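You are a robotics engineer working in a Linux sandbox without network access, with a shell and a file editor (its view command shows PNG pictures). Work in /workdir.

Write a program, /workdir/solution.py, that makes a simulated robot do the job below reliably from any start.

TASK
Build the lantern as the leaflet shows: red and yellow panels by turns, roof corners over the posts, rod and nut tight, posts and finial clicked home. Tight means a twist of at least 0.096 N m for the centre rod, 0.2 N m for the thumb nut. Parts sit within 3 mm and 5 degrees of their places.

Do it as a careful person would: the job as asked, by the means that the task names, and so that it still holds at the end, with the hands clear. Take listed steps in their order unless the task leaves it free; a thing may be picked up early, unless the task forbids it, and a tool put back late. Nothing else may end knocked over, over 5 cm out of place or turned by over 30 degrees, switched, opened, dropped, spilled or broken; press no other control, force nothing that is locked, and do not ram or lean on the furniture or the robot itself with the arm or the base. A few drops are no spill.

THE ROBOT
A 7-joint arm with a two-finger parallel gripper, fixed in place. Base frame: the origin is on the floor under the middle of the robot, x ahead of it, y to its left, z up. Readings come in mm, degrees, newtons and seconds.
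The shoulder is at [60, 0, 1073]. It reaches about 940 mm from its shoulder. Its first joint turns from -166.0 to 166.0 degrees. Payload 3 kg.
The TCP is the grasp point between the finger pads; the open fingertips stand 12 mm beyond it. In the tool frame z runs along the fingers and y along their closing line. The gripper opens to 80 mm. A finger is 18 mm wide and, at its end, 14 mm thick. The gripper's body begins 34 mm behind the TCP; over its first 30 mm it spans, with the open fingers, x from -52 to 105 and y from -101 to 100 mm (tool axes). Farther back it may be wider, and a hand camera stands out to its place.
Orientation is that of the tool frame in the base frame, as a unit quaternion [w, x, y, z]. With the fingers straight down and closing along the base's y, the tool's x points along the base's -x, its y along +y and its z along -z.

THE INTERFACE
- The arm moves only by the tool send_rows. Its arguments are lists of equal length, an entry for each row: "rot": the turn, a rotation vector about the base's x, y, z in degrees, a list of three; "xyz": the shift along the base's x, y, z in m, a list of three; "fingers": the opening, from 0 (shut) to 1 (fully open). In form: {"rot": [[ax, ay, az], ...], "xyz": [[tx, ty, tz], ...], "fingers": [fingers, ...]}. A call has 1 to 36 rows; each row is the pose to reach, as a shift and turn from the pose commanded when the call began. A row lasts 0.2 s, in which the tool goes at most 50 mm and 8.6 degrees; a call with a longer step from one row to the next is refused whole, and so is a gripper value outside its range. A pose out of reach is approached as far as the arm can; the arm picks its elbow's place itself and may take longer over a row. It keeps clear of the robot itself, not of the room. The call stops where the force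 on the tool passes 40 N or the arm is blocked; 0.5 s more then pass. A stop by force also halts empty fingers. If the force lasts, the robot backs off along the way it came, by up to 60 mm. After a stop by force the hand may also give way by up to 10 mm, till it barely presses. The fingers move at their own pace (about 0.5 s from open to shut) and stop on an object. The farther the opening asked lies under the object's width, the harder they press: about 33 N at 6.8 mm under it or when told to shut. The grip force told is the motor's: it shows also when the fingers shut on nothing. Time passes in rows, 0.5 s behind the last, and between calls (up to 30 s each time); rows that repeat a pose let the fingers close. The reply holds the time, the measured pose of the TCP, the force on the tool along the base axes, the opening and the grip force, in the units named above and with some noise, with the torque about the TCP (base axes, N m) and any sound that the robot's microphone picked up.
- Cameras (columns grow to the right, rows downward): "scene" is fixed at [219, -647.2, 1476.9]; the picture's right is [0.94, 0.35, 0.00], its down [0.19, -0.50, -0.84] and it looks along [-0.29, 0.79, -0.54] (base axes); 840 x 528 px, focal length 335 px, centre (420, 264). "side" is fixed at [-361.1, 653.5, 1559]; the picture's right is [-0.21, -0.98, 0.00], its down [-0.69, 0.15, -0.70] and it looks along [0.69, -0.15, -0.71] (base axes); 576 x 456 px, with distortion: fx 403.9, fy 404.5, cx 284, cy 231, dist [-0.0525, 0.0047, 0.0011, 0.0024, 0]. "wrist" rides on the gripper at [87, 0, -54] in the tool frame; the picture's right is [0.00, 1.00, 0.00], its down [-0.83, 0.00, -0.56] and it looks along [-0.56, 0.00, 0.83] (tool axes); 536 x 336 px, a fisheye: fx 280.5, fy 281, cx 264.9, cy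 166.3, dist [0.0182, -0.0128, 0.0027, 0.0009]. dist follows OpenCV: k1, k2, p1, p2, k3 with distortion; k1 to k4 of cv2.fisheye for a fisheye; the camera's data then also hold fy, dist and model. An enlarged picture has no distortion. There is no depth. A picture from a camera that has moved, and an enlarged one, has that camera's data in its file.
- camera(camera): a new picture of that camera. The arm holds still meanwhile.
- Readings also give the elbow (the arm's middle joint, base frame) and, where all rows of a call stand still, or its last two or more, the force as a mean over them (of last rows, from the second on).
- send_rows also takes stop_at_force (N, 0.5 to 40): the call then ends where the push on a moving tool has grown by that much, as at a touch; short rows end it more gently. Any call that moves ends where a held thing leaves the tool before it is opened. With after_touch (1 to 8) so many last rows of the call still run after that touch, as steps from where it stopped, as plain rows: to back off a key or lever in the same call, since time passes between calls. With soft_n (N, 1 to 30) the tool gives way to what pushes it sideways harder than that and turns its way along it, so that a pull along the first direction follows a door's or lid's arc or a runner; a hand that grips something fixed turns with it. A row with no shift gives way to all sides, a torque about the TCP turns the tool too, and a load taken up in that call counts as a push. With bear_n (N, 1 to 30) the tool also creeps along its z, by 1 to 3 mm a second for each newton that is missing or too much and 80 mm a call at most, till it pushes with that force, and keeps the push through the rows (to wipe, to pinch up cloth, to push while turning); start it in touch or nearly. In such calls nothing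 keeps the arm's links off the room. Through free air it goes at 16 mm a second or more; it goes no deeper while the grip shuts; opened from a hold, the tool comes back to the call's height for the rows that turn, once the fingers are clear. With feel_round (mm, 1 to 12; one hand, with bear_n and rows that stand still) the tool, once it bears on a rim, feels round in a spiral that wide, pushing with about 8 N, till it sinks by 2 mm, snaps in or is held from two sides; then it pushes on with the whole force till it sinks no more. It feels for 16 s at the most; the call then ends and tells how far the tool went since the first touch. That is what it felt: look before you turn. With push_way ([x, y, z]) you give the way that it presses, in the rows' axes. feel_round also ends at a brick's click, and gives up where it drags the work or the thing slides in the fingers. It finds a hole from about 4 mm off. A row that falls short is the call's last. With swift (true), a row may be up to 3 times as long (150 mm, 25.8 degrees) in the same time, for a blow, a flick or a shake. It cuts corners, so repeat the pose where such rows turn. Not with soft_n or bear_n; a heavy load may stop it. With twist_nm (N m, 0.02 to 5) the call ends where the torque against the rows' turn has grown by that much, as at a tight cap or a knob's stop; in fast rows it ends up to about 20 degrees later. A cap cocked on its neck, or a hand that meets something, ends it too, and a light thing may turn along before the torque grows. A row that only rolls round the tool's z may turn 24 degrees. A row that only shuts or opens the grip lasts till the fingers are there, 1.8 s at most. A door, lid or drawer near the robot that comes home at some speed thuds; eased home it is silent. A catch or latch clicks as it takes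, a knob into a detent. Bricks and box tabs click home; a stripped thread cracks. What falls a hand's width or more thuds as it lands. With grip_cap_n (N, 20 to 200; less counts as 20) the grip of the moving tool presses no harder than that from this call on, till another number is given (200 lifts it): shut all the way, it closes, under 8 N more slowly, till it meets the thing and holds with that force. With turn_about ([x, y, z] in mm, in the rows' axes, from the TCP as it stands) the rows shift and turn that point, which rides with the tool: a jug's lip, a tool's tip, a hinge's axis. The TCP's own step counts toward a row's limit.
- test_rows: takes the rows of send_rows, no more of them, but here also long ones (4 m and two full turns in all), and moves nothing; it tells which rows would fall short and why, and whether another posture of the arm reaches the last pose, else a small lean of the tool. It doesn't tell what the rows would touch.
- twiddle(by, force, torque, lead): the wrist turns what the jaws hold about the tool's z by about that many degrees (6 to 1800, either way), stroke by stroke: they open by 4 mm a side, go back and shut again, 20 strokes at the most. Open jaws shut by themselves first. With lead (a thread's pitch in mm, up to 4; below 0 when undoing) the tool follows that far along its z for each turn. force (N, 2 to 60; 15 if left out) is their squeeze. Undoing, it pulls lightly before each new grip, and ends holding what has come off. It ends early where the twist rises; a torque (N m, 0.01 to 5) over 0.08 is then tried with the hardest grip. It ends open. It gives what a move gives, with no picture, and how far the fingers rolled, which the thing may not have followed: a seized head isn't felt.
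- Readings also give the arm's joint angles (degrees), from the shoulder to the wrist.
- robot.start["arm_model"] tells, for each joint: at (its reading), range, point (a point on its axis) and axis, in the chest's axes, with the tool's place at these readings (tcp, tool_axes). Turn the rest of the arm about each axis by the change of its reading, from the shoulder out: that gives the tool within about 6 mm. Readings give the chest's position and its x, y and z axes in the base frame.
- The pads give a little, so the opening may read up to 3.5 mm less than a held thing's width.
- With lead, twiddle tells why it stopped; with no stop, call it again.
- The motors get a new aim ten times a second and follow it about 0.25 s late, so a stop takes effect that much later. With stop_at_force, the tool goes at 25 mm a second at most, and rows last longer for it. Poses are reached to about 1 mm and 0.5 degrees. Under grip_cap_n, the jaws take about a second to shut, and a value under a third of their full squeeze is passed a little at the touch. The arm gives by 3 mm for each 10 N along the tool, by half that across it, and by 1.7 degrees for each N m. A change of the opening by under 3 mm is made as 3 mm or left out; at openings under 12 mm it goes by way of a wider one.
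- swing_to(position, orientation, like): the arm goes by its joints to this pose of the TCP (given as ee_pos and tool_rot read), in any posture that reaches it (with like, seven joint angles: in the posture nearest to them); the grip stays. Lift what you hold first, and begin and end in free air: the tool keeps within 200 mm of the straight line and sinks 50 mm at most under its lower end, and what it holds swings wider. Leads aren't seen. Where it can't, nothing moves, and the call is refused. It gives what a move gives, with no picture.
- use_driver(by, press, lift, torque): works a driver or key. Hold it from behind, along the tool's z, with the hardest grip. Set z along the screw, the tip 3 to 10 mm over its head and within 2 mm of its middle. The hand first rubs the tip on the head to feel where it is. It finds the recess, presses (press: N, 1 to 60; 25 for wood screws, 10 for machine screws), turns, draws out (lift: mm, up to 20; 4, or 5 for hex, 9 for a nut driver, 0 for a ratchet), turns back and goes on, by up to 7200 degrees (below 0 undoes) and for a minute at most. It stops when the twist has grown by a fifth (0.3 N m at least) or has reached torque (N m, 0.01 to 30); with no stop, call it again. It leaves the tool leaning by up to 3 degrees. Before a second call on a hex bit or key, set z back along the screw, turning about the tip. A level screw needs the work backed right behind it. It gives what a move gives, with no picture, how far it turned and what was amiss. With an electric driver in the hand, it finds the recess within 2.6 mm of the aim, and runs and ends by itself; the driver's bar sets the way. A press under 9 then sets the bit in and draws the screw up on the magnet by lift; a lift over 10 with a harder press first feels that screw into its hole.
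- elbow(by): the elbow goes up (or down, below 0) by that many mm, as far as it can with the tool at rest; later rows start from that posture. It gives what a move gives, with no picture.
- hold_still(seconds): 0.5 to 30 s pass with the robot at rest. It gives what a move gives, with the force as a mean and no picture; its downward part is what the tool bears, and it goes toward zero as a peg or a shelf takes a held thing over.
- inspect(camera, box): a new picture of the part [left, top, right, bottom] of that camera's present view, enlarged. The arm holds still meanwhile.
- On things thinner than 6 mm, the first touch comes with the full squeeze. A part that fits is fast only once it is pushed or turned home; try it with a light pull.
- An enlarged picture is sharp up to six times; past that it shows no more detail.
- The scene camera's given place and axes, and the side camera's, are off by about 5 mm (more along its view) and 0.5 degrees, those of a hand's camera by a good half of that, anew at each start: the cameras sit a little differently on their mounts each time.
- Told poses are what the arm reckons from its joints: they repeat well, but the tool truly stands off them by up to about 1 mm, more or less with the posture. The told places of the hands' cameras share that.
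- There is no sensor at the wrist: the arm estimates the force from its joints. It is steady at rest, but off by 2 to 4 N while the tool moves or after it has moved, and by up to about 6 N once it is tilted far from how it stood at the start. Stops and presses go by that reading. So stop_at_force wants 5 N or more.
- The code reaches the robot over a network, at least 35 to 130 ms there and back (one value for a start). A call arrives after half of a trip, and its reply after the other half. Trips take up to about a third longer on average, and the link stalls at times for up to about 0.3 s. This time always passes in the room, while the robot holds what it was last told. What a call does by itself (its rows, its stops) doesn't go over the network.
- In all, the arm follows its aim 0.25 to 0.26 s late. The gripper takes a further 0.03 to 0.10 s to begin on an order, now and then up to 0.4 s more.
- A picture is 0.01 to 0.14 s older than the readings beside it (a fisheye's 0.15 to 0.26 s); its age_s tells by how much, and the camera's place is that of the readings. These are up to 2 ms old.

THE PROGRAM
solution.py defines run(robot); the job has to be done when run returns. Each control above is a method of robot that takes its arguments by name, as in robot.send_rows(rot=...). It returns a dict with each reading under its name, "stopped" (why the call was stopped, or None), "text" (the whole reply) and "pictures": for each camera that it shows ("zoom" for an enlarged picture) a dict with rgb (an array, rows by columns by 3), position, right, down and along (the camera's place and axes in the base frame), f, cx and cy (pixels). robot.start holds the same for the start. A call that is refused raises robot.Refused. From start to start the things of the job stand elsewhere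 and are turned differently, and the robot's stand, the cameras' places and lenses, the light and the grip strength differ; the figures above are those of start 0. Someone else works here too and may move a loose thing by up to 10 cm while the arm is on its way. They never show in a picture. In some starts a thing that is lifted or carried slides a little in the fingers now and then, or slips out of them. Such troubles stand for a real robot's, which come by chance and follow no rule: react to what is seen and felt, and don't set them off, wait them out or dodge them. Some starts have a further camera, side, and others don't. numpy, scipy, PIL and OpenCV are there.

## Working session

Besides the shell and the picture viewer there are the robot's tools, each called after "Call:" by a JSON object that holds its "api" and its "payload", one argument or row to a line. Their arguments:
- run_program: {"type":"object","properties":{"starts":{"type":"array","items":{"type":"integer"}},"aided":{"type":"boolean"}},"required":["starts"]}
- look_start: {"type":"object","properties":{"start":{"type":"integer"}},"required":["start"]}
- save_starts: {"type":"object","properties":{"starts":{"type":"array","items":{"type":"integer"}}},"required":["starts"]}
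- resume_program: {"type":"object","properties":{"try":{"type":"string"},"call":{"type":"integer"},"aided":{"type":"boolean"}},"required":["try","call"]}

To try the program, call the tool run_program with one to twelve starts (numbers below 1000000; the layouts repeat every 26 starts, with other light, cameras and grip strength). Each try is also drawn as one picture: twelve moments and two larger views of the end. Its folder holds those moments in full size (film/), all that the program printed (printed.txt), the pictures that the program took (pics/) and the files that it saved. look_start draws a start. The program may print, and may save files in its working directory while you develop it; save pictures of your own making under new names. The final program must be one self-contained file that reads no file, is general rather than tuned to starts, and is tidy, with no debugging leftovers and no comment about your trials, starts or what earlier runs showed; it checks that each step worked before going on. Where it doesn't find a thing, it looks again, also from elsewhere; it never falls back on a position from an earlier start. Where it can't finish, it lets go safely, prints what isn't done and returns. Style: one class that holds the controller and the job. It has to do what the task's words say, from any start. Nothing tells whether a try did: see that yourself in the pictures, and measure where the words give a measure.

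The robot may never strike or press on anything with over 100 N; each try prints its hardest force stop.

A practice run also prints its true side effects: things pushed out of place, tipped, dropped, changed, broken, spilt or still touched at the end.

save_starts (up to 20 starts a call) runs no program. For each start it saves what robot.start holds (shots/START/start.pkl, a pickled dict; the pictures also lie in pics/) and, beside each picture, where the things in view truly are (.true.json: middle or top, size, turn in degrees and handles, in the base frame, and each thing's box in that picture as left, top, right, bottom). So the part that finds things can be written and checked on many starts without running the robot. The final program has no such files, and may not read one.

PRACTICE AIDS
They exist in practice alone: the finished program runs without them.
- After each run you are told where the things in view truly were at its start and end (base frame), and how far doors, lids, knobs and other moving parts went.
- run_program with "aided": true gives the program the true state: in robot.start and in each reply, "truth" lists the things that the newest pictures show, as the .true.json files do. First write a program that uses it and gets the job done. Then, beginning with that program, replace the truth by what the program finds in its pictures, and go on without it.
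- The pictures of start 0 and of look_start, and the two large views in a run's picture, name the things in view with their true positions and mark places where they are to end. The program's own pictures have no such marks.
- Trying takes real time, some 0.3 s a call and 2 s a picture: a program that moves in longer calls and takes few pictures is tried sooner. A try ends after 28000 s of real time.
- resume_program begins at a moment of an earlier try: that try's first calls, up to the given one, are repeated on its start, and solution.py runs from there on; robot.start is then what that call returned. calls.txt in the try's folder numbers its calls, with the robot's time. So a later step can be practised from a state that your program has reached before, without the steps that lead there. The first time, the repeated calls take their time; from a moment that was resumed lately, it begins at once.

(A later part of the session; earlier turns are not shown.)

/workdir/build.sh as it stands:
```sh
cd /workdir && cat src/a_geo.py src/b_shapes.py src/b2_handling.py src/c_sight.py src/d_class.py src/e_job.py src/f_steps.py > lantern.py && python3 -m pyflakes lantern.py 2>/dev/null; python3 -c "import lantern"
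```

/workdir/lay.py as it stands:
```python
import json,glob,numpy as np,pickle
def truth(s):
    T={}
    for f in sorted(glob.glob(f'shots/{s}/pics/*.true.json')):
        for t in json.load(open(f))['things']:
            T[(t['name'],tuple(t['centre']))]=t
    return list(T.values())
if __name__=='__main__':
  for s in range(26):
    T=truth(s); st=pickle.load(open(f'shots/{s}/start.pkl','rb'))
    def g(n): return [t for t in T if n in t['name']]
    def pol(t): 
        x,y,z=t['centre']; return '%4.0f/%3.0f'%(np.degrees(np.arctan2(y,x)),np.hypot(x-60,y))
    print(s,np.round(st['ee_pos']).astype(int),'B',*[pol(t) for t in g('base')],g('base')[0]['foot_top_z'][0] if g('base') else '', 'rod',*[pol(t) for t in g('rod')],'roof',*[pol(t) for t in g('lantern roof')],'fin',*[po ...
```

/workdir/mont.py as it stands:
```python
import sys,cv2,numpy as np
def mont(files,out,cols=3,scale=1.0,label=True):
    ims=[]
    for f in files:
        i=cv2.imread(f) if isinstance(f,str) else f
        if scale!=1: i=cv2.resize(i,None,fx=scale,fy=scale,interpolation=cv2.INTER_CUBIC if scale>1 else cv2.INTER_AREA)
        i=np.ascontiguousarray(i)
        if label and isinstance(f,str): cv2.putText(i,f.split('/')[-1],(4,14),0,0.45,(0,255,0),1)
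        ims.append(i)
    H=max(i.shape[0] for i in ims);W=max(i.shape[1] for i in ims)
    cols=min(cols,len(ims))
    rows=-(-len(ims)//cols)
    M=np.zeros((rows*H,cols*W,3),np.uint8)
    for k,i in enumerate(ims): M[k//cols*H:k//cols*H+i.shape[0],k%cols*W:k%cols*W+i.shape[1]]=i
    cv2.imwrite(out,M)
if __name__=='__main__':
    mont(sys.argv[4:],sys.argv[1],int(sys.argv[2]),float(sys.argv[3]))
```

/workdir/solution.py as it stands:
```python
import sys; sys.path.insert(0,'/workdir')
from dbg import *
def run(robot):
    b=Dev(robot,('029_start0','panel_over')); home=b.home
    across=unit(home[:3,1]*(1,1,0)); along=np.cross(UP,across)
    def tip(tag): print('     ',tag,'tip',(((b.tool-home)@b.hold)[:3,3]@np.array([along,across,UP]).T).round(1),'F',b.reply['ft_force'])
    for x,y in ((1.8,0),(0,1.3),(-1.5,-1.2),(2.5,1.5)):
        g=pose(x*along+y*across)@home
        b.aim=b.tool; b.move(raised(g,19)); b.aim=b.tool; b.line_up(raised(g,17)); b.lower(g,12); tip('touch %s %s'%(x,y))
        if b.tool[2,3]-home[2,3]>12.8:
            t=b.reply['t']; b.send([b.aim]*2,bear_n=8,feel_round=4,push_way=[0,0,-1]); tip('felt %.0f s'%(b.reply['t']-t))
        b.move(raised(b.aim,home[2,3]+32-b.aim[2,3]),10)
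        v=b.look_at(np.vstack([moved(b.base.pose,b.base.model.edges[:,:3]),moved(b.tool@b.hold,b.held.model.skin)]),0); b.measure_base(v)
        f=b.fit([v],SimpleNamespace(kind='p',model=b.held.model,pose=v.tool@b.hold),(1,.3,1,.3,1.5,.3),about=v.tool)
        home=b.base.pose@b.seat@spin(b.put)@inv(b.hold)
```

```bash
cd /workdir && bash build.sh && time python3 t4.py 0 1 2 6 11 13 19 20 23
```

```text
0 3 39860 0.9051724137931034
  base         1.0 1.0 0:0.79(0.90) | 271:0.19(0.38)
  leaflet      2.1 0.4 999:0.81(0.97) | 999:0.55(0.70)
  frame        1.7 1.2 1:0.79(0.85) | 77:0.21(0.45)
  roof         1.1 1.0 1:0.79(0.93)
  rod          0.3 0.8 1:0.73(0.91) | 845:0.17(0.41)
  lamp         0.3 0.8 1:0.76(0.90) | 452:0.36(0.54)
  post row     5.2 3.6 1:0.72(0.88) | 1:0.63(0.83)
  panel row    4.4 2.5 1:0.54(0.75) | 51:0.41(0.66)
  nut          0.3 0.5 2:0.90(0.94) | 267:0.00(0.00)
  finial       1.7 0.6 2:0.79(0.86) | 584:0.48(0.62)
1 3 39886 0.9090038314176245
  base         0.7 0.7 0:0.78(0.91) | 23:0.28(0.35)
  leaflet      1.7 0.3 999:0.82(0.99) | 999:0.41(0.59)
  frame        1.3 1.1 1:0.81(0.89) | 22:0.20(0.43)
  roof         0.8 0.7 0:0.81(0.96) | 48:0.24(0.34)
  rod          0.2 0.6 2:0.79(0.91) | 22:0.34(0.59)
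  lamp         0.2 0.6 2:0.79(0.98) | 336:0.33(0.58)
  post row     4.1 2.7 1:0.75(0.88) | 1:0.66(0.82)
  panel row    4.7 4.0 1:0.55(0.77) | 51:0.42(0.66)
  nut          0.4 1.0 2:0.90(0.93)
  finial       2.4 0.6 0:0.81(0.88) | 589:0.00(0.00)
2 3 40298 0.8994252873563219
  base         1.1 1.0 0:0.79(0.90) | 239:0.21(0.42)
  leaflet      2.3 0.5 999:0.77(0.98) | 999:0.38(0.56)
  frame        1.8 1.3 2:0.79(0.88) | 79:0.19(0.42)
  roof         1.1 1.0 1:0.83(0.95)
  rod          0.3 0.9 1:0.75(0.90) | 874:0.22(0.35)
  lamp         0.3 0.7 2:0.77(0.92) | 286:0.27(0.38)
  post row     5.5 3.9 1:0.71(0.88) | 1:0.59(0.80)
  panel row    5.5 3.2 1:0.54(0.78) | 49:0.44(0.66)
  nut          0.4 0.7 2:0.91(0.95)
  finial       2.2 0.8 1:0.80(0.93) | 642:0.44(0.59)
6 4 39680 0.8800287356321839
  base         1.2 1.2 0:0.77(0.88) | 18:0.34(0.41)
  leaflet      2.7 0.6 999:0.74(0.98) | 999:0.39(0.54)
  frame        2.2 1.6 1:0.80(0.83) | 78:0.18(0.44)
  roof         1.3 1.1 1:0.78(0.92)
  rod          0.3 0.9 0:0.78(0.94) | 840:0.14(0.53)
  lamp         0.3 1.0 0:0.75(0.93) | 338:0.31(0.52)
  post row     6.9 4.2 1:0.68(0.88) | 1:0.64(0.85)
  panel row    6.8 3.4 2:0.50(0.76) | 50:0.40(0.67)
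  nut          0.4 0.8 1:0.76(0.83)
  finial       2.4 0.9 1:0.83(0.92) | 601:0.43(0.57)
11 4 38989 0.9173850574712644
  base         1.0 1.0 0:0.77(0.92) | 18:0.34(0.43)
  leaflet      2.2 0.4 999:0.72(0.99) | 999:0.36(0.60)
  frame        1.8 1.1 2:0.84(0.88) | 77:0.19(0.42)
  roof         1.1 0.9 1:0.80(0.95)
  rod          0.3 0.8 1:0.76(0.88) | 745:0.21(0.62)
  lamp         0.3 0.7 1:0.75(0.93) | 391:0.25(0.37)
  post row     5.6 4.2 2:0.74(0.88) | 2:0.64(0.80)
  panel row    7.0 3.9 1:0.53(0.76) | 50:0.42(0.67)
  nut          0.4 1.1 1:0.88(0.93)
  finial       2.9 1.2 645:0.71(1.00) | 5:0.54(0.62)
13 3 40803 0.9013409961685823
  base         1.0 1.0 0:0.79(0.91)
  leaflet      2.2 0.5 999:0.78(0.97) | 999:0.53(0.71)
  frame        1.7 1.4 1:0.78(0.92) | 78:0.20(0.49)
  roof         1.1 1.1 1:0.75(0.91) | 55:0.26(0.38)
  rod          0.3 0.9 0:0.71(0.84) | 24:0.27(0.51)
  lamp         0.3 0.8 0:0.73(0.87) | 297:0.29(0.46)
  post row     5.7 3.9 1:0.69(0.85) | 2:0.54(0.73)
  panel row    5.8 3.2 1:0.63(0.77) | 50:0.48(0.68)
  nut          0.4 0.7 0:0.93(0.94)
  finial       2.3 0.9 3:0.61(0.67) | 611:0.50(0.68)
19 3 37584 0.8946360153256705
  base         1.0 1.0 0:0.79(0.90) | 254:0.23(0.41)
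  leaflet      2.2 0.4 999:0.70(0.99) | 999:0.42(0.68)
  frame        1.7 1.4 1:0.84(0.86) | 77:0.19(0.46)
  roof         1.1 0.9 1:0.80(0.94)
  rod          0.3 0.8 4:0.78(0.94) | 13:0.44(0.60)
  lamp         0.3 0.8 3:0.66(0.92) | 334:0.28(0.39)
  post row     5.1 3.3 1:0.71(0.87) | 1:0.61(0.80)
  panel row    5.5 3.9 2:0.53(0.77) | 51:0.39(0.66)
  nut          0.4 1.0 1:0.85(0.92)
  finial       2.2 0.7 2:0.58(0.73) | 728:0.00(0.00)
20 3 37811 0.9176245210727969
  base         1.0 1.0 0:0.75(0.92) | 24:0.27(0.36)
  leaflet      2.1 0.4 999:0.81(0.97) | 999:0.53(0.73)
  frame        1.6 1.3 1:0.79(0.88) | 79:0.26(0.54)
  roof         1.1 1.0 1:0.83(0.96)
  rod          0.3 0.8 3:0.80(0.89) | 28:0.29(0.52)
  lamp         0.3 0.7 1:0.78(0.97) | 17:0.48(0.60)
  post row     5.2 3.6 1:0.73(0.88) | 1:0.61(0.76)
  panel row    5.2 3.2 1:0.53(0.78) | 49:0.43(0.71)
  nut          0.4 0.7 1:0.94(0.95) | 999:0.23(0.36)
  finial       2.2 0.8 1:0.82(0.88) | 612:0.00(0.00)
23 3 42614 0.9022988505747126
  base         1.0 1.0 0:0.73(0.91) | 263:0.24(0.44)
  leaflet      2.2 0.4 999:0.85(1.00) | 999:0.11(0.15)
  frame        1.7 1.4 1:0.77(0.87) | 78:0.21(0.43)
  roof         1.1 0.8 0:0.81(0.97) | 49:0.18(0.25)
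  rod          0.3 0.7 2:0.79(0.89) | 23:0.32(0.56)
  lamp         0.3 0.9 1:0.66(0.94) | 340:0.23(0.39)
  post row     5.5 3.3 1:0.73(0.87) | 1:0.60(0.77)
  panel row    5.6 3.7 2:0.55(0.78) | 49:0.41(0.67)
  nut          0.4 0.9 0:0.79(0.83)
  finial       2.4 0.8 1:0.82(0.90) | 625:0.42(0.56)
real	5m17.101s
user	6m21.548s
sys	0m1.150s
```

```bash
cd /workdir && cat lay.py && cat runs/034_start0/solution.py && cat runs/035_start0/solution.py && cat runs/035_start0/printed.txt && cat runs/033_start0/solution.py && cat runs/033_start0/printed.txt | tail -50
```

```text
import json,glob,numpy as np,pickle
def truth(s):
    T={}
    for f in sorted(glob.glob(f'shots/{s}/pics/*.true.json')):
        for t in json.load(open(f))['things']:
            T[(t['name'],tuple(t['centre']))]=t
    return list(T.values())
if __name__=='__main__':
  for s in range(26):
    T=truth(s); st=pickle.load(open(f'shots/{s}/start.pkl','rb'))
    def g(n): return [t for t in T if n in t['name']]
    def pol(t): 
        x,y,z=t['centre']; return '%4.0f/%3.0f'%(np.degrees(np.arctan2(y,x)),np.hypot(x-60,y))
    print(s,np.round(st['ee_pos']).astype(int),'B',*[pol(t) for t in g('base')],g('base')[0]['foot_top_z'][0] if g('base') else '', 'rod',*[pol(t) for t in g('rod')],'roof',*[pol(t) for t in g('lantern roof')],'fin',*[pol(t)+'t%d'%t['tilt'] for t in g('finial')],'lamp',*[pol(t) for t in g('lamp')],'nut',*[pol(t) for t in g('nut')],'fr',*[pol(t) for t in g('frame')],'post',*[pol(t) for t in g('post')][:1],'pan',*[pol(t) for t in g('panel')][::5])
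import sys; sys.path.insert(0,'/workdir')
from dbg import *
def run(robot):
    b=Dev(robot,('033_start0','nut_started'))
    roll=lambda a,s=22: [b.aim@spin(x) for x in np.linspace(0,a,int(abs(a)/s)+2)[1:]]
    top=moved(b.base.pose,223.2*UP); az=bearing(top-b.shoulder); h=7.3
    def home(yaw):
        g=hand_pose(top+h*UP,az+yaw); b.opening=40; b.send([b.aim]*2); b.aim=b.tool
        b.send(roll(b.posture(b.aim)[2]-yaw)); b.move(g); b.aim=b.tool; b.move(g); b.opening=0; b.send([b.aim]*2)
    for k in range(10):
        home(190); b.send([b.aim]*4,bear_n=7); z=b.tool[2,3]
        r=roll(290); ok=b.send(r+r[-1:],bear_n=7,twist_nm=0.25); turned=190-b.posture(b.tool)[2]
        h-=turned/360*1.25; print(k,'turned %.0f sank %.1f h %.1f w %.1f'%(turned,z-b.tool[2,3],h,b.width),b.reply['torque'])
        if turned<15: break
    b.save('nut_down')
    home(100); b.opening=40; b.send([b.aim]*2)
    v=b.look_at(moved(b.base.pose,[(0,0,200),(0,0,240)]),20); cv2.imwrite('a.jpg',draw(v,[]))
    for tq in (0.22,0.3):
        home(100); r=b.read(b.robot.twiddle(by=40,force=20,torque=tq,lead=1.25)); b.aim=b.tool; print(tq,r['fingers rolled'],r['strokes'],r['stopped'])
    b.save('nut_checked')
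import sys; sys.path.insert(0,'/workdir')
from dbg import *
def run(robot):
    b=Dev(robot,('034_start0','nut_checked'))
    roll=lambda a,s=22: [b.aim@spin(x) for x in np.linspace(0,a,int(abs(a)/s)+2)[1:]]
    top=moved(b.base.pose,223.2*UP); az=bearing(top-b.shoulder)
    def tr(tag):
        b.robot.camera(camera='scene'); print(tag,{k:[t[1] for t in b.true(k)] for k in ('nut','rod','base','roof')})
    def home(yaw):
        g=hand_pose(top,az+yaw); b.opening=40; b.send([b.aim]*2); b.aim=b.tool
        b.send(roll(b.posture(b.aim)[2]-yaw)); b.move(g); b.opening=0; b.send([b.aim]*2)
    home(100); tr('start'); print([t for t in b.robot.truth if 'nut' in t['name'] or 'rod' in t['name']])
    for tq in (0.24,0.3,0.4):
        r=b.read(b.robot.twiddle(by=60,force=33,torque=tq,lead=1.25)); b.aim=b.tool; tr('%s rolled %s strokes %s %s'%(tq,r['fingers rolled'],r['strokes'],r['stopped'])); home(100)
    for tw in (0.3,0.4,0.5,0.6):
        b.send([b.aim]*4,bear_n=12); b.send(roll(40,2.1),bear_n=12,twist_nm=tw); tr('twist %s turned %.1f T %s'%(tw,100-b.posture(b.tool)[2],b.reply['torque'])); home(100)
start {'nut': [-18.0], 'rod': [175.0], 'base': [-125.0], 'roof': [-72.0]}
[{'name': 'centre rod', 'centre': [442.0, 514.0, 875.0], 'size': [17.0, 17.0, 200.0], 'yaw': 175.0, 'tilt': 0, 'foot_top_z': [774.0, 975.0]}, {'name': 'thumb nut', 'centre': [442.0, 514.0, 955.0], 'size': [30.0, 30.0, 13.0], 'yaw': -18.0, 'tilt': 0, 'foot_top_z': [949.0, 962.0]}]
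   #602 twiddle {'by': 60, 'force': 33, 'torque': 0.24, 'lead': 1.25}: stopped: the twist at the wrist rose to the torque asked for
0.24 rolled 12.0 strokes 2 the twist at the wrist rose to the torque asked for {'nut': [-21.0], 'rod': [175.0], 'base': [-125.0], 'roof': [-72.0]}
   #608 twiddle {'by': 60, 'force': 33, 'torque': 0.3, 'lead': 1.25}: stopped: the twist at the wrist rose to the torque asked for
0.3 rolled 12.0 strokes 2 the twist at the wrist rose to the torque asked for {'nut': [-23.0], 'rod': [175.0], 'base': [-125.0], 'roof': [-72.0]}
   #614 twiddle {'by': 60, 'force': 33, 'torque': 0.4, 'lead': 1.25}: stopped: the twist at the wrist rose to the torque asked for
0.4 rolled 21.0 strokes 2 the twist at the wrist rose to the torque asked for {'nut': [-29.0], 'rod': [175.0], 'base': [-125.0], 'roof': [-72.0]}
   #621 send_rows {'bear_n': 12, 'twist_nm': 0.3}: stopped in row 15: the torque grew by the amount asked; the commanded pose is now the measured one
twist 0.3 turned 25.2 T [-0.24, -0.31, 0.09] {'nut': [-29.0], 'rod': [175.0], 'base': [-125.0], 'roof': [-72.0]}
   #628 send_rows {'bear_n': 12, 'twist_nm': 0.4}: stopped in row 14: the torque grew by the amount asked; the commanded pose is now the measured one
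twist 0.4 turned 24.9 T [0.06, -0.01, 0.13] {'nut': [-29.0], 'rod': [175.0], 'base': [-125.0], 'roof': [-72.0]}
   #635 send_rows {'bear_n': 12, 'twist_nm': 0.5}: stopped in row 15: the torque grew by the amount asked; the commanded pose is now the measured one
twist 0.5 turned 25.4 T [-0.37, -0.33, 0.06] {'nut': [-30.0], 'rod': [175.0], 'base': [-125.0], 'roof': [-72.0]}
   #642 send_rows {'bear_n': 12, 'twist_nm': 0.6}: stopped in row 15: the torque grew by the amount asked; the commanded pose is now the measured one
twist 0.6 turned 28.0 T [0.11, -0.32, 0.14] {'nut': [-32.0], 'rod': [175.0], 'base': [-125.0], 'roof': [-72.0]}
import sys; sys.path.insert(0,'/workdir')
from dbg import *
def lantern(b,kinds,yaw,side=0,dist=300,h=150):
    th=SimpleNamespace(kind='+'.join(kinds),pose=b.base.pose,model=combined([(t.model,t.seat) for t in b.things if t.kind in kinds and t.seat is not None]))
    if dist: b.travel(b.viewpoint(moved(b.base.pose,h*UP),yaw,0,dist)@pose((0,side,0)))
    v=b.look_at(moved(th.pose,th.model.edges[:,:3])); f=b.fit([v],th,(2,2,0.6,0.1,0.1,1.5)); b.base.pose=f.pose
    for t in b.things:
        if t.seat is not None: t.pose=f.pose@t.seat
def run(robot):
    b=Dev(robot,('031_start0','roof_over')); b.robot.n=481; b.read(robot.start); b.aim=b.tool; b.opening=50
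    ro=b.held; b.held=None; ro.seat=pose(160.7*UP,(0,0,-8)); ro.pose=b.base.pose@ro.seat
    b.travel(b.viewpoint(moved(b.base.pose,190*UP),0,-10,240)); v=b.look_at(moved(ro.pose,ro.model.skin)); f=b.fit([v],ro,(1,1,1,.5,.5,3)); ro.seat=inv(b.base.pose)@f.pose; print(p6(ro.seat))
    nut=b.loose('nut')[0]; seat=pose(208.7*UP)
    put=b.pick(nut,seat); st(b,'picked'); home=b.base.pose@seat@inv(b.hold); put=185-b.posture(home)[2]
    home=b.base.pose@seat@spin(put)@inv(b.hold); b.travel(raised(home,45)); lantern(b,('roof','rod'),0,dist=0)
    b.measure_hold(b.look_at(moved(b.tool@b.hold,nut.model.skin)))
    home=b.base.pose@seat@spin(put)@inv(b.hold); b.home=home; b.save('nut_over')
    b.line_up(raised(home,28)); snap(b,'a',moved(b.tool,[(0,0,-10),(0,0,40)]),12)
    for h in (23,20,17,14):
        b.lower(home,h); st(b,'h%d'%h,home)
        if b.reply['ft_force'][2]>5: break
    roll=lambda a,s=22: [b.aim@spin(x) for x in np.linspace(0,a,int(abs(a)/s)+2)[1:]]
    for k in range(4): b.send(roll(70),bear_n=6); st(b,'turn',home)
    snap(b,'b',moved(b.tool,[(0,0,-10),(0,0,40)]),12); b.save('nut_started')
 fit59 #483 roof q=0.89 d [-0.4 0.2 0.1 | -0.0 -0.1 0.5] at [441.7 514.6 901. ]
[-0.4 0.1 160.8 | 0.0 -0.1 -7.5]
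 plan nut pick [-0.  0. 21.] 472 put spin 45 tests 1 0.5s
 fit60 #486 nut q=0.60 d [0.0 1.1 0.1 | -0.0 -0.0 -0.0] at [602.3  84.7 747.9]
  . picked #490 z 792.4  lag [-0.5  0.6 -0. ] F [-1.6 -2.5 -1.7] T [ 0.07 -0.38  0.2 ] w 27.4 g 33.5 
 fit61 #493 roof+rod q=0.81 d [0.0 -0.2 0.0 | -0.0 -0.0 0.0] at [442.1 514.1 740.3]
 fit62 #494 nut held q=0.65 d [-0.0 0.6 -0.2 | -0.0 -0.0 0.0] at [442.6 514.5 994.3]
== saved nut_over call 494 real 37 s sim 787.2 {'send_rows': 31, 'inspect': 5, 'test_rows': 0}
  . h23 #501 z 988.8 rel [ 0.3  0.5 25.4] lag [-0.2  0.7  2.4] F [-3.2 -0.8  3.5] T [-0.21 -0.41  0.06] w 27.4 g 33.1 
  . h20 #502 z 988.8 rel [ 0.5  0.7 25.4] lag [0.  0.9 5.4] F [-4.9 -2.3  9.6] T [-0.25 -0.36  0.06] w 27.4 g 32.9 
  . turn #503 z 989.0 rel [ 1.3 -0.1 25.6] lag [0. 0. 0.] F [-5.4 -3.   5.5] T [-0.08 -0.29  0.38] w 27.4 g 32.9 
  . turn #504 z 984.7 rel [-0.   0.3 21.3] lag [0. 0. 0.] F [-3.9 -4.1 -0.8] T [ 0.11 -0.45  0.14] w 27.4 g 33.0 
  . turn #505 z 974.7 rel [ 0.2  0.1 11.3] lag [0. 0. 0.] F [-2.  -2.2 -0.2] T [-0.19 -0.27  0.21] w 27.4 g 32.7 
  . turn #506 z 970.7 rel [-0.2 -0.6  7.3] lag [0. 0. 0.] F [-4.3 -6.2  5.1] T [ 0.09 -0.35  0.39] w 27.4 g 33.0 
== saved nut_started call 507 real 83 s sim 800.8 {'send_rows': 75, 'inspect': 7, 'test_rows': 0}
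```

```bash
cd /workdir && for d in runs/015_*; do echo $d $(stat -c %y $d/printed.txt | cut -c12-19) $(ls -tr --time-style=full-iso -l $d/pics | sed -n '2p;$p' | awk '{print $7}' | cut -c1-8) $(tail -1 $d/calls.txt | cut -c1-60); done; tail -5 runs/036_start0/calls.txt; nproc; free -g
```

```text
runs/015_start0 02:34:32 00:00:00 00:00:00 12 14.7 s camera
runs/015_start1 02:35:44 00:00:00 00:00:00 12 15.3 s camera
runs/015_start11 02:35:40 00:00:00 00:00:00 12 15.2 s camera
runs/015_start13 02:35:08 00:00:00 00:00:00 12 16.1 s camera
runs/015_start19 02:35:02 00:00:00 00:00:00 12 14.9 s camera
runs/015_start2 02:35:07 00:00:00 00:00:00 12 15.0 s camera
runs/015_start20 02:35:08 00:00:00 00:00:00 12 14.0 s camera
runs/015_start23 02:35:41 00:00:00 00:00:00 12 15.9 s camera
runs/015_start3 02:34:32 00:00:00 00:00:00
runs/015_start6 02:34:28 00:00:00 00:00:00 12 14.7 s camera
runs/015_start7 02:35:43 00:00:00 00:00:00
runs/015_start9 02:34:33 00:00:00 00:00:00
302 540.1 s send_rows
303 541.0 s send_rows
304 542.4 s send_rows
305 543.7 s send_rows
306 543.8 s inspect
2
               total        used        free      shared  buff/cache   available
Mem:               3           0           3           0           0           3
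Swap:              0           0           0tail: cannot open 'runs/015_start3/calls.txt' for reading: No such file or directory
tail: cannot open 'runs/015_start7/calls.txt' for reading: No such file or directory
tail: cannot open 'runs/015_start9/calls.txt' for reading: No such file or directory
```

```bash
cd /workdir && cat runs/031_start0/solution.py; cat runs/030_start0/solution.py; cat runs/026_start0/solution.py;  cat runs/024_start0/solution.py; python3 -c "
from lay import truth
for s in (0,11,19,13,3,7): print(s,[t for t in truth(s) if 'finial' in t['name']])"
```

```text
import sys; sys.path.insert(0,'/workdir')
from dbg import *
def lantern(b,kinds,yaw,side=0,dist=300,h=150):
    th=SimpleNamespace(kind='+'.join(kinds),pose=b.base.pose,model=combined([(t.model,t.seat) for t in b.things if t.kind in kinds and t.seat is not None]))
    vp=b.viewpoint(moved(b.base.pose,h*UP),yaw,0,dist)@pose((0,side,0)); b.travel(vp)
    v=b.look_at(moved(th.pose,th.model.edges[:,:3])); f=b.fit([v],th,(2,2,0.6,0.1,0.1,1.5)); b.base.pose=f.pose
    for t in b.things:
        if t.seat is not None: t.pose=f.pose@t.seat
def run(robot):
    b=Dev(robot,('030_start0','panels_in'))
    fr=b.loose('frame')[0]; seat=pose(150*UP)
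    put=b.pick(fr,seat); st(b,'picked')
    home=b.base.pose@seat@spin(put)@inv(b.hold); print(b.posture(home))
    lantern(b,('post','rod'),b.posture(home)[2])
    v=b.look(); f=b.fit([v],SimpleNamespace(kind='frame',model=fr.model,pose=v.tool@b.hold),(1.5,.5,1.5,.5,1.5,.5),about=v.tool)
    b.hold=inv(v.tool)@f.pose
    home=b.base.pose@seat@spin(put)@inv(b.hold); b.travel(raised(home,96)); snap(b,'a',moved(b.tool@b.hold,fr.model.skin))
    h2=b.enter(home,84); print('entered',(h2-home)[:3,3]); 
    for h in (40,13,7,3,-3): b.lower(h2,h,8 if h>10 else 2); st(b,'h%d'%h,home)
    b.lower(h2,b.tool[2,3]-h2[2,3]); b.let_go(seat@spin(put))
    b.move(raised(b.aim,70)); b.save('frame_on')
    v=b.look(); b.fit([v],fr,(1,1,2,1,1,1))
    ro=b.loose('roof')[0]; seat=pose(160*UP)
    put=b.pick(ro,seat); st(b,'picked'); home=b.base.pose@seat@spin(put)@inv(b.hold); print(b.posture(home))
    lantern(b,('frame','rod'),b.posture(home)[2],side=230,dist=260)
    v=b.look(); f=b.fit([v],SimpleNamespace(kind='roof',model=ro.model,pose=v.tool@b.hold),(1.5,.5,1.5,.5,1.5,.5),about=v.tool)
    home=b.base.pose@seat@spin(put)@inv(b.hold); b.travel(raised(home,86)); b.home=home; b.put=put; b.save('roof_over')
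    b.line_up(raised(home,77))
    for h in (68,60,50,42,34,26,10,4,-3):
        b.lower(home,h,3); st(b,'h%d'%h,home)
        if b.reply['ft_force'][2]>8: break
import sys; sys.path.insert(0,'/workdir')
from dbg import *
def run(robot):
    b=Dev(robot,('028_start0','posts_in'))
    for kind,angles in (('red panel',(30,150,270)),('yellow panel',(90,210,330))):
      panels=sorted(b.loose(kind),key=lambda p:apart(p.pose,pose(b.shoulder)))
      for panel,a in zip(panels,angles):
        seat=spin(a)@pose((67.55,0,16),(0,0,90))
        put=b.pick(panel,seat); home=b.present(seat,put); n=b.robot.n
        h2=b.enter(home,18); print('  entered',(h2-home)[:3,3],b.robot.n-n,'calls; posture',b.posture(home).round())
        h=b.lower(h2,-3,3); print('  down at %.1f'%h); b.lower(h2,h); b.let_go(seat)
    b.save('panels_in')
    b.travel(b.viewpoint(moved(b.base.pose,120*UP),0,-20,260)); v=snap(b,'a',[moved(p.pose,(0,0,z)) for p in b.things if p.kind=='post' for z in (0,144)],10)
    for p in b.things:
        if 'panel' in p.kind: b.fit([v],p,(0.3,0.3,1,1,1,0.5))
    fr=b.loose('frame')[0]
    b.travel(b.viewpoint(fr.pose[:3,3],0,-10,220)); v=snap(b,'b',moved(fr.pose,fr.model.skin),10); b.fit([v],fr,(3,3,1,0.2,0.2,2))
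import sys; sys.path.insert(0,'/workdir')
from dbg import *
def run(robot):
    b=Dev(robot,('024_start0','tested'))
    rod=b.loose('rod')[0]; rod.seat=pose(34*UP); rod.pose=b.base.pose@rod.seat
    b.grip(24); b.move(raised(b.aim,40))
    lamp=b.loose('lamp')[0]; seat=pose(34*UP)
    put=b.pick(lamp,seat); st(b,'picked'); 
    home=b.base.pose@seat@spin(put)@inv(b.hold)
    b.travel(b.viewpoint(moved(b.base.pose,34*UP),b.posture(home)[2],-15,380))
    b.measure_base(b.look_at(moved(b.base.pose,b.base.model.edges[:,:3])))
    home=b.base.pose@seat@spin(put)@inv(b.hold)
    b.travel(raised(home,212)); st(b,'over',home); b.measure_hold(b.look_at(moved(b.tool@b.hold,lamp.model.skin)))
    for h in (190,130,100,40,12,3,-3):
        b.move(raised(home,h),10 if h>10 else 2,stop_at_force=10); st(b,'down',home)
    b.grip(54); st(b,'open',home); b.held=None; lamp.seat=seat; lamp.pose=b.base.pose@seat
    b.move(b.aim@pose(-35*UP)); st(b,'back')
    v=b.look_at(moved(lamp.pose,lamp.model.skin)); b.fit([v],lamp,(1,1,2,0.5,0.5,0))
    b.save('lamp_in')
    posts=sorted(b.loose('post'),key=lambda p:apart(p.pose,pose(b.shoulder)))
    seats=sorted([pose(78*heading(a)+22*UP) for a in CORNERS],key=lambda s:-apart(b.base.pose@s,pose(b.shoulder)))
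    put=b.pick(posts[0],seats[0]); st(b,'picked')
    home=b.present(seats[0],put); print(b.posture(home),'put',put); b.put=put; b.seat=seats[0]; b.save('post_over')
    T=b.tool@b.hold; snap(b,'a',moved(T,[(0,0,-30),(0,0,15)]),12); snap(b,'c',moved(T,[(0,0,100),(0,0,144)]))
import sys; sys.path.insert(0,'/workdir')
from dbg import *
def run(robot):
    b=Dev(robot,('023_start0','tight'))
    roll=lambda a,s=22: [b.aim@spin(x) for x in np.linspace(0,a,int(abs(a)/s)+2)[1:]]
    def base():
        v=b.look_at(moved(b.base.pose,b.base.model.edges[:,:3]),0); b.measure_base(v,(3,3,0.5,0.1,0.1,10))
    b.send(roll(b.posture(b.aim)[2]-120)); base()
    def home(yaw):
        top=b.base.pose@pose(218*UP); g=hand_pose(top[:3,3],bearing(top[:3,3]-b.shoulder)+yaw); b.opening=18; b.move(g); b.aim=b.tool; b.move(g); return g
    for tw in (0.1,0.13,0.16,0.2,0.25):
        g=home(120); b.grip(0); b.send([b.aim]*3,bear_n=6)
        b.send(roll(40,2.1),bear_n=6,twist_nm=tw); print('twist',tw,'turned %.1f'%(120-b.posture(b.tool)[2])); b.grip(18)
    base()
    for tq in (0.11,0.14):
        g=home(120); r=b.read(b.robot.twiddle(by=40,force=33,torque=tq,lead=1.25)); b.aim=b.tool; print(tq,r['fingers rolled'],r['strokes'],r['stopped']); base()
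    b.save('tested')
0 [{'name': 'roof finial', 'centre': [34.0, 696.0, 759.0], 'size': [23.0, 23.0, 33.0], 'yaw': -135.0, 'tilt': 83, 'foot_top_z': [746.0, 772.0]}]
11 [{'name': 'roof finial', 'centre': [119.0, 554.0, 756.0], 'size': [23.0, 23.0, 33.0], 'yaw': -146.0, 'tilt': 60, 'foot_top_z': [738.0, 774.0]}]
19 [{'name': 'roof finial', 'centre': [135.0, 551.0, 756.0], 'size': [23.0, 23.0, 33.0], 'yaw': -97.0, 'tilt': 60, 'foot_top_z': [738.0, 774.0], 'box': [334, 84, 360, 104]}]
13 [{'name': 'roof finial', 'centre': [-10.0, 718.0, 764.0], 'size': [23.0, 23.0, 33.0], 'yaw': 45.0, 'tilt': 0, 'foot_top_z': [748.0, 781.0]}]
3 [{'name': 'roof finial', 'centre': [-10.0, 647.0, 764.0], 'size': [23.0, 23.0, 33.0], 'yaw': 45.0, 'tilt': 0, 'foot_top_z': [748.0, 781.0], 'box': [374, 60, 396, 82]}]
7 [{'name': 'roof finial', 'centre': [92.0, 522.0, 759.0], 'size': [23.0, 23.0, 33.0], 'yaw': -143.0, 'tilt': 83, 'foot_top_z': [746.0, 772.0]}]
```

```bash
cd /workdir && cat runs/015_start3/printed.txt | tail; ls runs/015_start3 runs/015_start3/pics; python3 lay.py | cut -c1-200
```

```text
    c.go([c.p[0],c.p[1],1170])
    ~~~~^^^^^^^^^^^^^^^^^^^^^^
  File "/workdir/dev.py", line 31, in go
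    o=s.r.send_rows(rot=[list(rv*f) for f in fr],xyz=[list(d*f/1000) for f in fr],fingers=[s.g]*len(fr),**kw)
           ~~~~~~~~~~~~^^
Refused: 1.00125 is not a number from 0 to 1
runs/015_start3:
film
film.png
pics
printed.txt
solution.py

runs/015_start3/pics:
000_scene.json
000_scene.png
000_side.json
000_side.png
000_wrist.json
000_wrist.png
0 [ 381  166 1001] B   49/641 740.0 rod   80/797 roof   73/651 fin   87/696t83 lamp   12/592 nut    8/549 fr   26/544 post   77/869 pan   35/675   17/756
1 [ 181  429 1046] B   37/669 740.0 rod   71/709 roof   60/583 fin   74/591t83 lamp    8/725 nut    1/665 fr   15/615 post   69/789 pan   24/726    9/840
2 [ 439  275 1079] B   48/574 740.0 rod   82/769 roof   73/629 fin   85/668t83 lamp   15/648 nut   14/571 fr   25/509 post   79/843 pan   35/642   16/719
3 [  -6  485 1056] B   49/573 740.0 rod   85/721 roof   79/569 fin   91/651t0 lamp    8/545 nut    6/491 fr   23/462 post   82/790 pan   34/593   14/675
4 [  -8  442 1067] B   52/574 740.0 rod   83/758 roof   75/620 fin   88/683t0 lamp   13/641 nut   12/531 fr   25/509 post   80/829 pan   35/642   16/719
5 [ 396  279 1086] B   39/613 740.0 rod   74/735 roof   67/617 fin   79/651t0 lamp    6/679 nut    6/605 fr   18/582 post   72/812 pan   27/700   11/804
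6 [ -10  504 1096] B   44/645 740.0 rod   76/801 roof   68/660 fin   82/668t82 lamp   15/723 nut   10/657 fr   21/593 post   74/875 pan   32/701   16/820
7 [ 551  -59 1027] B   34/561 740.0 rod   73/632 roof   60/495 fin   80/523t83 lamp    3/642 nut   -5/593 fr   10/529 post   71/711 pan   21/634    5/759
8 [ 117  488 1005] B   41/610 740.0 rod   74/744 roof   65/612 fin   79/659t0 lamp   11/738 nut    2/607 fr   19/596 post   72/821 pan   28/721   12/812
9 [ 228  491 1053] B   39/685 740.0 rod   71/709 roof   60/583 fin   75/621t0 lamp    8/756 nut    2/658 fr   14/630 post   69/789 pan   24/735   10/860
10 [ 332  451 1056] B   51/577 740.0 rod   85/721 roof   77/550 fin   91/651t0 lamp   11/549 nut    6/455 fr   23/466 post   82/790 pan   34/593   15/685
11 [482 -53 993] B   37/645 740.0 rod   71/709 roof   61/584 fin   78/557t60 lamp    5/739 nut    3/700 fr   14/614 post   69/789 pan   24/719    9/843
12 [ 393  325 1009] B   45/600 740.0 rod   77/788 roof   68/625 fin   81/706t0 lamp   13/709 nut   13/636 fr   22/573 post   74/865 pan   31/700   15/787
13 [ 388  264 1036] B   56/603 740.0 rod   85/792 roof   79/640 fin   91/721t0 lamp   19/591 nut   18/478 fr   32/501 post   82/861 pan   39/652   19/685
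14 [ 354  158 1095] B   38/556 740.0 rod   78/655 roof   68/514 fin   87/544t83 lamp    3/614 nut   -3/573 fr   12/488 post   75/729 pan   25/596    7/718
15 [ 405  292 1002] B   50/624 740.0 rod   83/758 roof   75/610 fin   88/683t0 lamp   16/645 nut   13/596 fr   23/525 post   80/829 pan   34/634   18/754
16 [  89  508 1013] B   39/624 740.0 rod   74/742 roof   62/610 fin   81/618t83 lamp   10/742 nut    6/663 fr   18/592 post   72/820 pan   28/711   12/812
17 [ 428  228 1005] B   50/605 740.0 rod   82/762 roof   75/613 fin   89/677t83 lamp   16/633 nut    9/530 fr   25/509 post   79/833 pan   35/642   16/719
18 [ 558   -5 1059] B   43/618 740.0 rod   78/655 roof   67/502 fin   84/576t0 lamp    6/632 nut   -1/517 fr   13/484 post   75/729 pan   25/594    7/713
19 [  97  442 1056] B   37/625 740.0 rod   71/714 roof   57/578 fin   76/556t60 lamp   10/758 nut   -1/636 fr   15/615 post   69/793 pan   24/726    9/840
20 [ 367 -114 1038] B   -3/671 740.0 rod   27/735 roof   17/619 fin   30/614t83 lamp  -31/769 nut  -36/669 fr  -25/634 post   25/816 pan  -16/746  -31/859
21 [ 402   12 1047] B   42/576 740.0 rod   78/655 roof   68/514 fin   81/580t83 lamp    7/657 nut   -3/548 fr   15/516 post   75/729 pan   26/630    9/742
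22 [  35  377 1035] B   41/558 740.0 rod   76/695 roof   66/558 fin   80/608t83 lamp    7/697 nut    7/614 fr   16/547 post   74/770 pan   27/663   10/771
23 [ 198  500 1060] B   35/592 740.0 rod   74/646 roof   63/511 fin   77/565t83 lamp    2/680 nut    5/721 fr   11/552 post   71/723 pan   22/654    6/782
24 [220 341 990] B   51/533 740.0 rod   85/721 roof   77/570 fin   91/651t0 lamp   13/575 nut    8/494 fr   22/476 post   82/790 pan   34/593   15/700
25 [ 380   80 1054] B   45/601 740.0 rod   79/725 roof   71/583 fin   85/620t83 lamp   12/646 nut    3/526 fr   21/527 post   77/798 pan   31/652   13/743
```

```bash
cd /workdir && df -h . | tail -1; du -sh runs; ls runs/036_start0/pics | tail -8; cat runs/036_start0/pics/$(ls runs/036_start0/pics | grep json | tail -1) | head -c 900; echo; tail -12 runs/036_start0/calls.txt; python3 -c "
import cv2,glob
for f in sorted(glob.glob('runs/030_start0/pics/*zoom*.png'))[-4:]: print(f,cv2.imread(f).shape)"; tail -32 runs/030_start0/printed.txt
```

```text
/dev/vda        252G  2.3G   79G   3% /
739M	runs
322_zoom.json
322_zoom.png
333_zoom.json
333_zoom.png
340_zoom.json
340_zoom.png
349_zoom.json
349_zoom.png
{"position": [550.0, 436.0, 929.7], "right": [-0.9044, -0.4266, 0.003], "down": [-0.2234, 0.4795, 0.8486], "along": [-0.3635, 0.7669, -0.529], "f": 321.8, "cx": 87.1, "cy": 305.2, "age_s": 0.194}
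295 533.6 s send_rows
296 534.9 s send_rows
297 535.0 s inspect
298 536.2 s send_rows
299 537.3 s send_rows
300 538.2 s send_rows
301 539.2 s send_rows
302 540.1 s send_rows
303 541.0 s send_rows
304 542.4 s send_rows
305 543.7 s send_rows
306 543.8 s inspect
runs/030_start0/pics/449_zoom.png (536, 536, 3)
runs/030_start0/pics/456_zoom.png (536, 536, 3)
runs/030_start0/pics/483_zoom.png (536, 536, 3)
runs/030_start0/pics/485_zoom.png (536, 536, 3)
 plan red panel pick [  7. -23.  17.] 526 put spin 0 tests 1 0.3s
 fit40 #305 red panel q=0.97 d [0.2 0.2 0.0 | -0.0 -0.1 0.1] at [667.3 342.8 747.4]
 fit41 #312 base q=0.95 d [-0.3 0.0 -0.2 | -0.0 0.0 0.0] at [441.1 513.4 740.3]
 fit42 #312 red panel held q=0.88 d [-0.0 0.3 -0.2 | 0.0 -0.0 -0.0] at [433.9 446.  786.5]
  entered [0. 0. 0.] 6 calls; posture [-20. -13. -56.]
  down at -0.7
 plan yellow panel pick [  9. -22.  21.] 544 put spin 180 tests 1 0.2s
 fit43 #326 yellow panel q=0.91 d [1.1 1.1 0.1 | -0.3 0.1 -0.3] at [704.6 309.2 747.5]
 fit44 #333 base q=0.88 d [-0.3 -0.3 0.1 | 0.0 0.0 -0.0] at [440.9 513.  740.3]
 fit45 #333 yellow panel held q=0.87 d [-0.0 -0.1 -0.0 | 0.0 -0.0 -0.0] at [446.3 579.7 785.7]
  entered [ 1.99 -0.17  0.  ] 34 calls; posture [-21. -11. -62.]
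  down at -0.7
 plan yellow panel pick [ 10. -22.  25.] 565 put spin 180 tests 1 0.2s
 fit46 #375 yellow panel q=0.94 d [0.6 0.9 0.0 | -0.1 0.1 0.2] at [740.3 274.7 747.4]
 fit47 #382 base q=0.89 d [0.7 0.3 0.1 | -0.0 0.0 0.0] at [441.6 513.3 740.4]
 fit48 #382 yellow panel held q=0.82 d [-0.0 -0.1 -0.3 | 0.0 -0.0 -0.1] at [380.7 483.7 786.9]
  entered [0. 0. 0.] 5 calls; posture [ 21. -12.  60.]
  down at -0.7
 plan yellow panel pick [ 11. -21.  29.] 590 put spin 0 tests 1 0.2s
 fit49 #394 yellow panel q=0.96 d [0.9 0.6 0.1 | -0.1 0.0 -0.1] at [776.9 240.  747.5]
 fit50 #401 base q=0.96 d [-0.5 -0.2 -0.1 | -0.0 -0.0 -0.0] at [441.1 513.1 740.3]
 fit51 #401 yellow panel held q=0.98 d [-0.0 -0.2 -0.3 | 0.0 -0.0 -0.1] at [496.6 473.2 785.9]
  entered [0.57 0.82 0.  ] 20 calls; posture [  3. -24.   8.]
  down at -0.3
== saved panels_in call 425 real 461 s sim 696.0 {'test_rows': 1, 'send_rows': 440, 'inspect': 14}
 fit52 #427 yellow panel q=0.69 d [0.0 -0.0 -0.3 | -0.1 -0.1 0.1] at [496.3 474.3 756. ]
 fit53 #427 yellow panel q=0.95 d [-0.1 0.0 -0.3 | -0.2 0.1 0.3] at [379.7 484.8 756. ]
 fit54 #427 yellow panel q=0.93 d [0.1 0.0 -0.4 | -0.1 0.2 0.3] at [447.3 580.5 755.9]
 fit55 #427 red panel q=0.85 d [-0.1 -0.1 -0.3 | -0.1 -0.0 -0.0] at [435.  445.8 756. ]
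 fit56 #427 red panel q=0.77 d [-0.1 -0.1 -0.2 | 0.3 -0.3 0.2] at [385.7 552.  756.1]
 fit57 #427 red panel q=1.00 d [0.0 0.0 -0.4 | 0.0 -0.0 -0.0] at [502.4 541.5 755.8]
 fit58 #429 frame q=0.89 d [0.1 0.9 0.8 | -0.0 0.0 0.0] at [539.2 258.7 755.1]
```

```bash
cd /workdir && cat runs/031_start0/printed.txt; ls runs/031_start0; cat mont.py; python3 mont.py v/a.png 3 0.8 runs/031_start0/fit0{54,55,57,58}.jpg runs/026_start0/fit*.jpg 2>&1 | tail -1
```

```text
 plan frame pick [-0.  0. 45.] 494 put spin 0 tests 1 0.3s
 fit52 #428 frame q=0.82 d [0.3 0.8 0.6 | -0.0 -0.0 -0.0] at [539.3 258.6 754.8]
  . picked #432 z 797.2  lag [-0.1 -0.1  0.4] F [-3.3 -0.7 -0.3] T [-0.3  -0.38  0.3 ] w 10.4 g 33.1 
[-0.15  0.01  1.48]
 fit53 #434 post+rod q=0.87 d [0.3 0.2 0.1 | -0.0 -0.0 -0.0] at [441.4 513.3 740.3]
 fit54 #435 frame q=0.86 d [0.0 -0.1 0.1 | -0.0 -0.2 -0.2] at [ 381.7  427.4 1083.9]
entered [0. 0. 0.]
  . h40 #440 z 942.5 rel [ 0.2  0.1 40. ] lag [ 0.2  0.1 -0. ] F [-2.3 -1.8  0.7] T [-0.17 -0.19  0.39] w 10.4 g 32.8 
  . h13 #441 z 915.6 rel [ 0.2 -0.  13.1] lag [ 0.2 -0.   0.1] F [-1.6 -0.8  0.5] T [-0.13 -0.49  0.23] w 10.4 g 33.4 
  . h7 #442 z 909.6 rel [0.3 0.5 7.1] lag [0.3 0.5 0.1] F [-1.1 -1.8  0.8] T [ 0.02 -0.19  0.24] w 10.4 g 32.7 
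  . h3 #443 z 905.9 rel [-0.  -0.   3.4] lag [-0.  -0.   0.4] F [-1.5 -0.9  1.4] T [-0.18 -0.32  0.16] w 10.4 g 33.1 
  . h-3 #444 z 903.2 rel [0.3 0.6 0.7] lag [0.3 0.6 3.7] F [-3.5 -1.9  6.1] T [-0.05 -0.54  0.35] w 10.4 g 33.5 
== saved frame_on call 448 real 53 s sim 728.3 {'test_rows': 0, 'send_rows': 47, 'inspect': 3, 'camera': 2}
 fit55 #449 frame q=0.84 d [0.4 0.0 0.5 | -0.3 0.2 -0.1] at [441.9 513.5 890.8]
 plan roof pick [-0.  0. 26.] 566 put spin 0 tests 1 0.4s
 fit56 #452 roof q=0.97 d [0.7 1.1 0.3 | 0.0 0.0 0.1] at [197.6 635.8 748. ]
  . picked #456 z 823.9  lag [ 0.6  0.1 -0.1] F [-2.7 -1.9 -0.7] T [ 0.08 -0.27  0.19] w 29.3 g 32.8 
[-0.13  0.21 31.73]
 fit57 #458 frame+rod q=0.80 d [0.6 1.0 -0.1 | 0.0 0.0 0.2] at [442.1 514.3 740.3]
 fit58 #459 roof q=0.55 d [-0.3 -0.1 -0.3 | 0.1 0.3 0.0] at [ 209.2  488.9 1015.4]
== saved roof_over call 460 real 83 s sim 743.4 {'test_rows': 1, 'send_rows': 72, 'inspect': 5, 'camera': 4}
  . h68 #462 z 1014.6 rel [-0.1  0.1 67.9] lag [-0.1  0.1 -0.1] F [-1.6 -2.5 -0.4] T [-0.03 -0.3   0.25] w 29.3 g 32.6 
  . h60 #463 z 1006.6 rel [-0.4  0.1 59.9] lag [-0.4  0.1 -0.1] F [-1.8 -2.3 -1. ] T [-0.09 -0.33  0.37] w 29.3 g 33.0 
  . h50 #464 z 996.7 rel [-0.1 -0.1 50. ] lag [-0.1 -0.1  0. ] F [-1.8 -1.1 -0.1] T [-0.06 -0.12  0.26] w 29.3 g 33.2 
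  . h42 #465 z 989.0 rel [-0.3  0.1 42.3] lag [-0.3  0.1  0.3] F [-2.5 -2.7 -0.5] T [ 0.02 -0.24  0.1 ] w 29.3 g 33.5 
  . h34 #466 z 980.8 rel [-0.5 -0.2 34.1] lag [-0.5 -0.2  0.1] F [-1.4 -0.1 -0.5] T [-0.35 -0.17  0.32] w 29.3 g 32.7 
  . h26 #467 z 972.8 rel [-0.5 -0.  26.1] lag [-0.5 -0.   0.1] F [-3.7 -2.7 -0.7] T [-0.01 -0.46  0.37] w 29.3 g 33.2 
  . h10 #468 z 962.8 rel [ 0.3 -0.4 16.1] lag [ 0.3 -0.4  6.1] F [-6.6 -3.4 13.2] T [-0.33 -0.33  0.21] w 29.3 g 32.5 
a.jpg
a.view
calls.txt
film
film.png
fit052.jpg
fit052.pkl
fit053.jpg
fit053.pkl
fit054.jpg
fit054.pkl
fit055.jpg
fit055.pkl
fit056.jpg
fit056.pkl
fit057.jpg
fit057.pkl
fit058.jpg
fit058.pkl
frame_on.pkl
pics
printed.txt
roof_over.pkl
solution.py
import sys,cv2,numpy as np
def mont(files,out,cols=3,scale=1.0,label=True):
    ims=[]
    for f in files:
        i=cv2.imread(f) if isinstance(f,str) else f
        if scale!=1: i=cv2.resize(i,None,fx=scale,fy=scale,interpolation=cv2.INTER_CUBIC if scale>1 else cv2.INTER_AREA)
        i=np.ascontiguousarray(i)
        if label and isinstance(f,str): cv2.putText(i,f.split('/')[-1],(4,14),0,0.45,(0,255,0),1)
        ims.append(i)
    H=max(i.shape[0] for i in ims);W=max(i.shape[1] for i in ims)
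    cols=min(cols,len(ims))
    rows=-(-len(ims)//cols)
    M=np.zeros((rows*H,cols*W,3),np.uint8)
    for k,i in enumerate(ims): M[k//cols*H:k//cols*H+i.shape[0],k%cols*W:k%cols*W+i.shape[1]]=i
    cv2.imwrite(out,M)
if __name__=='__main__':
    mont(sys.argv[4:],sys.argv[1],int(sys.argv[2]),float(sys.argv[3]))
```

```bash
cd /workdir && python3 mont.py v/a.png 3 0.9 runs/031_start0/fit0{53,54,55,56,57,58}.jpg
```

```text
(no output)
```

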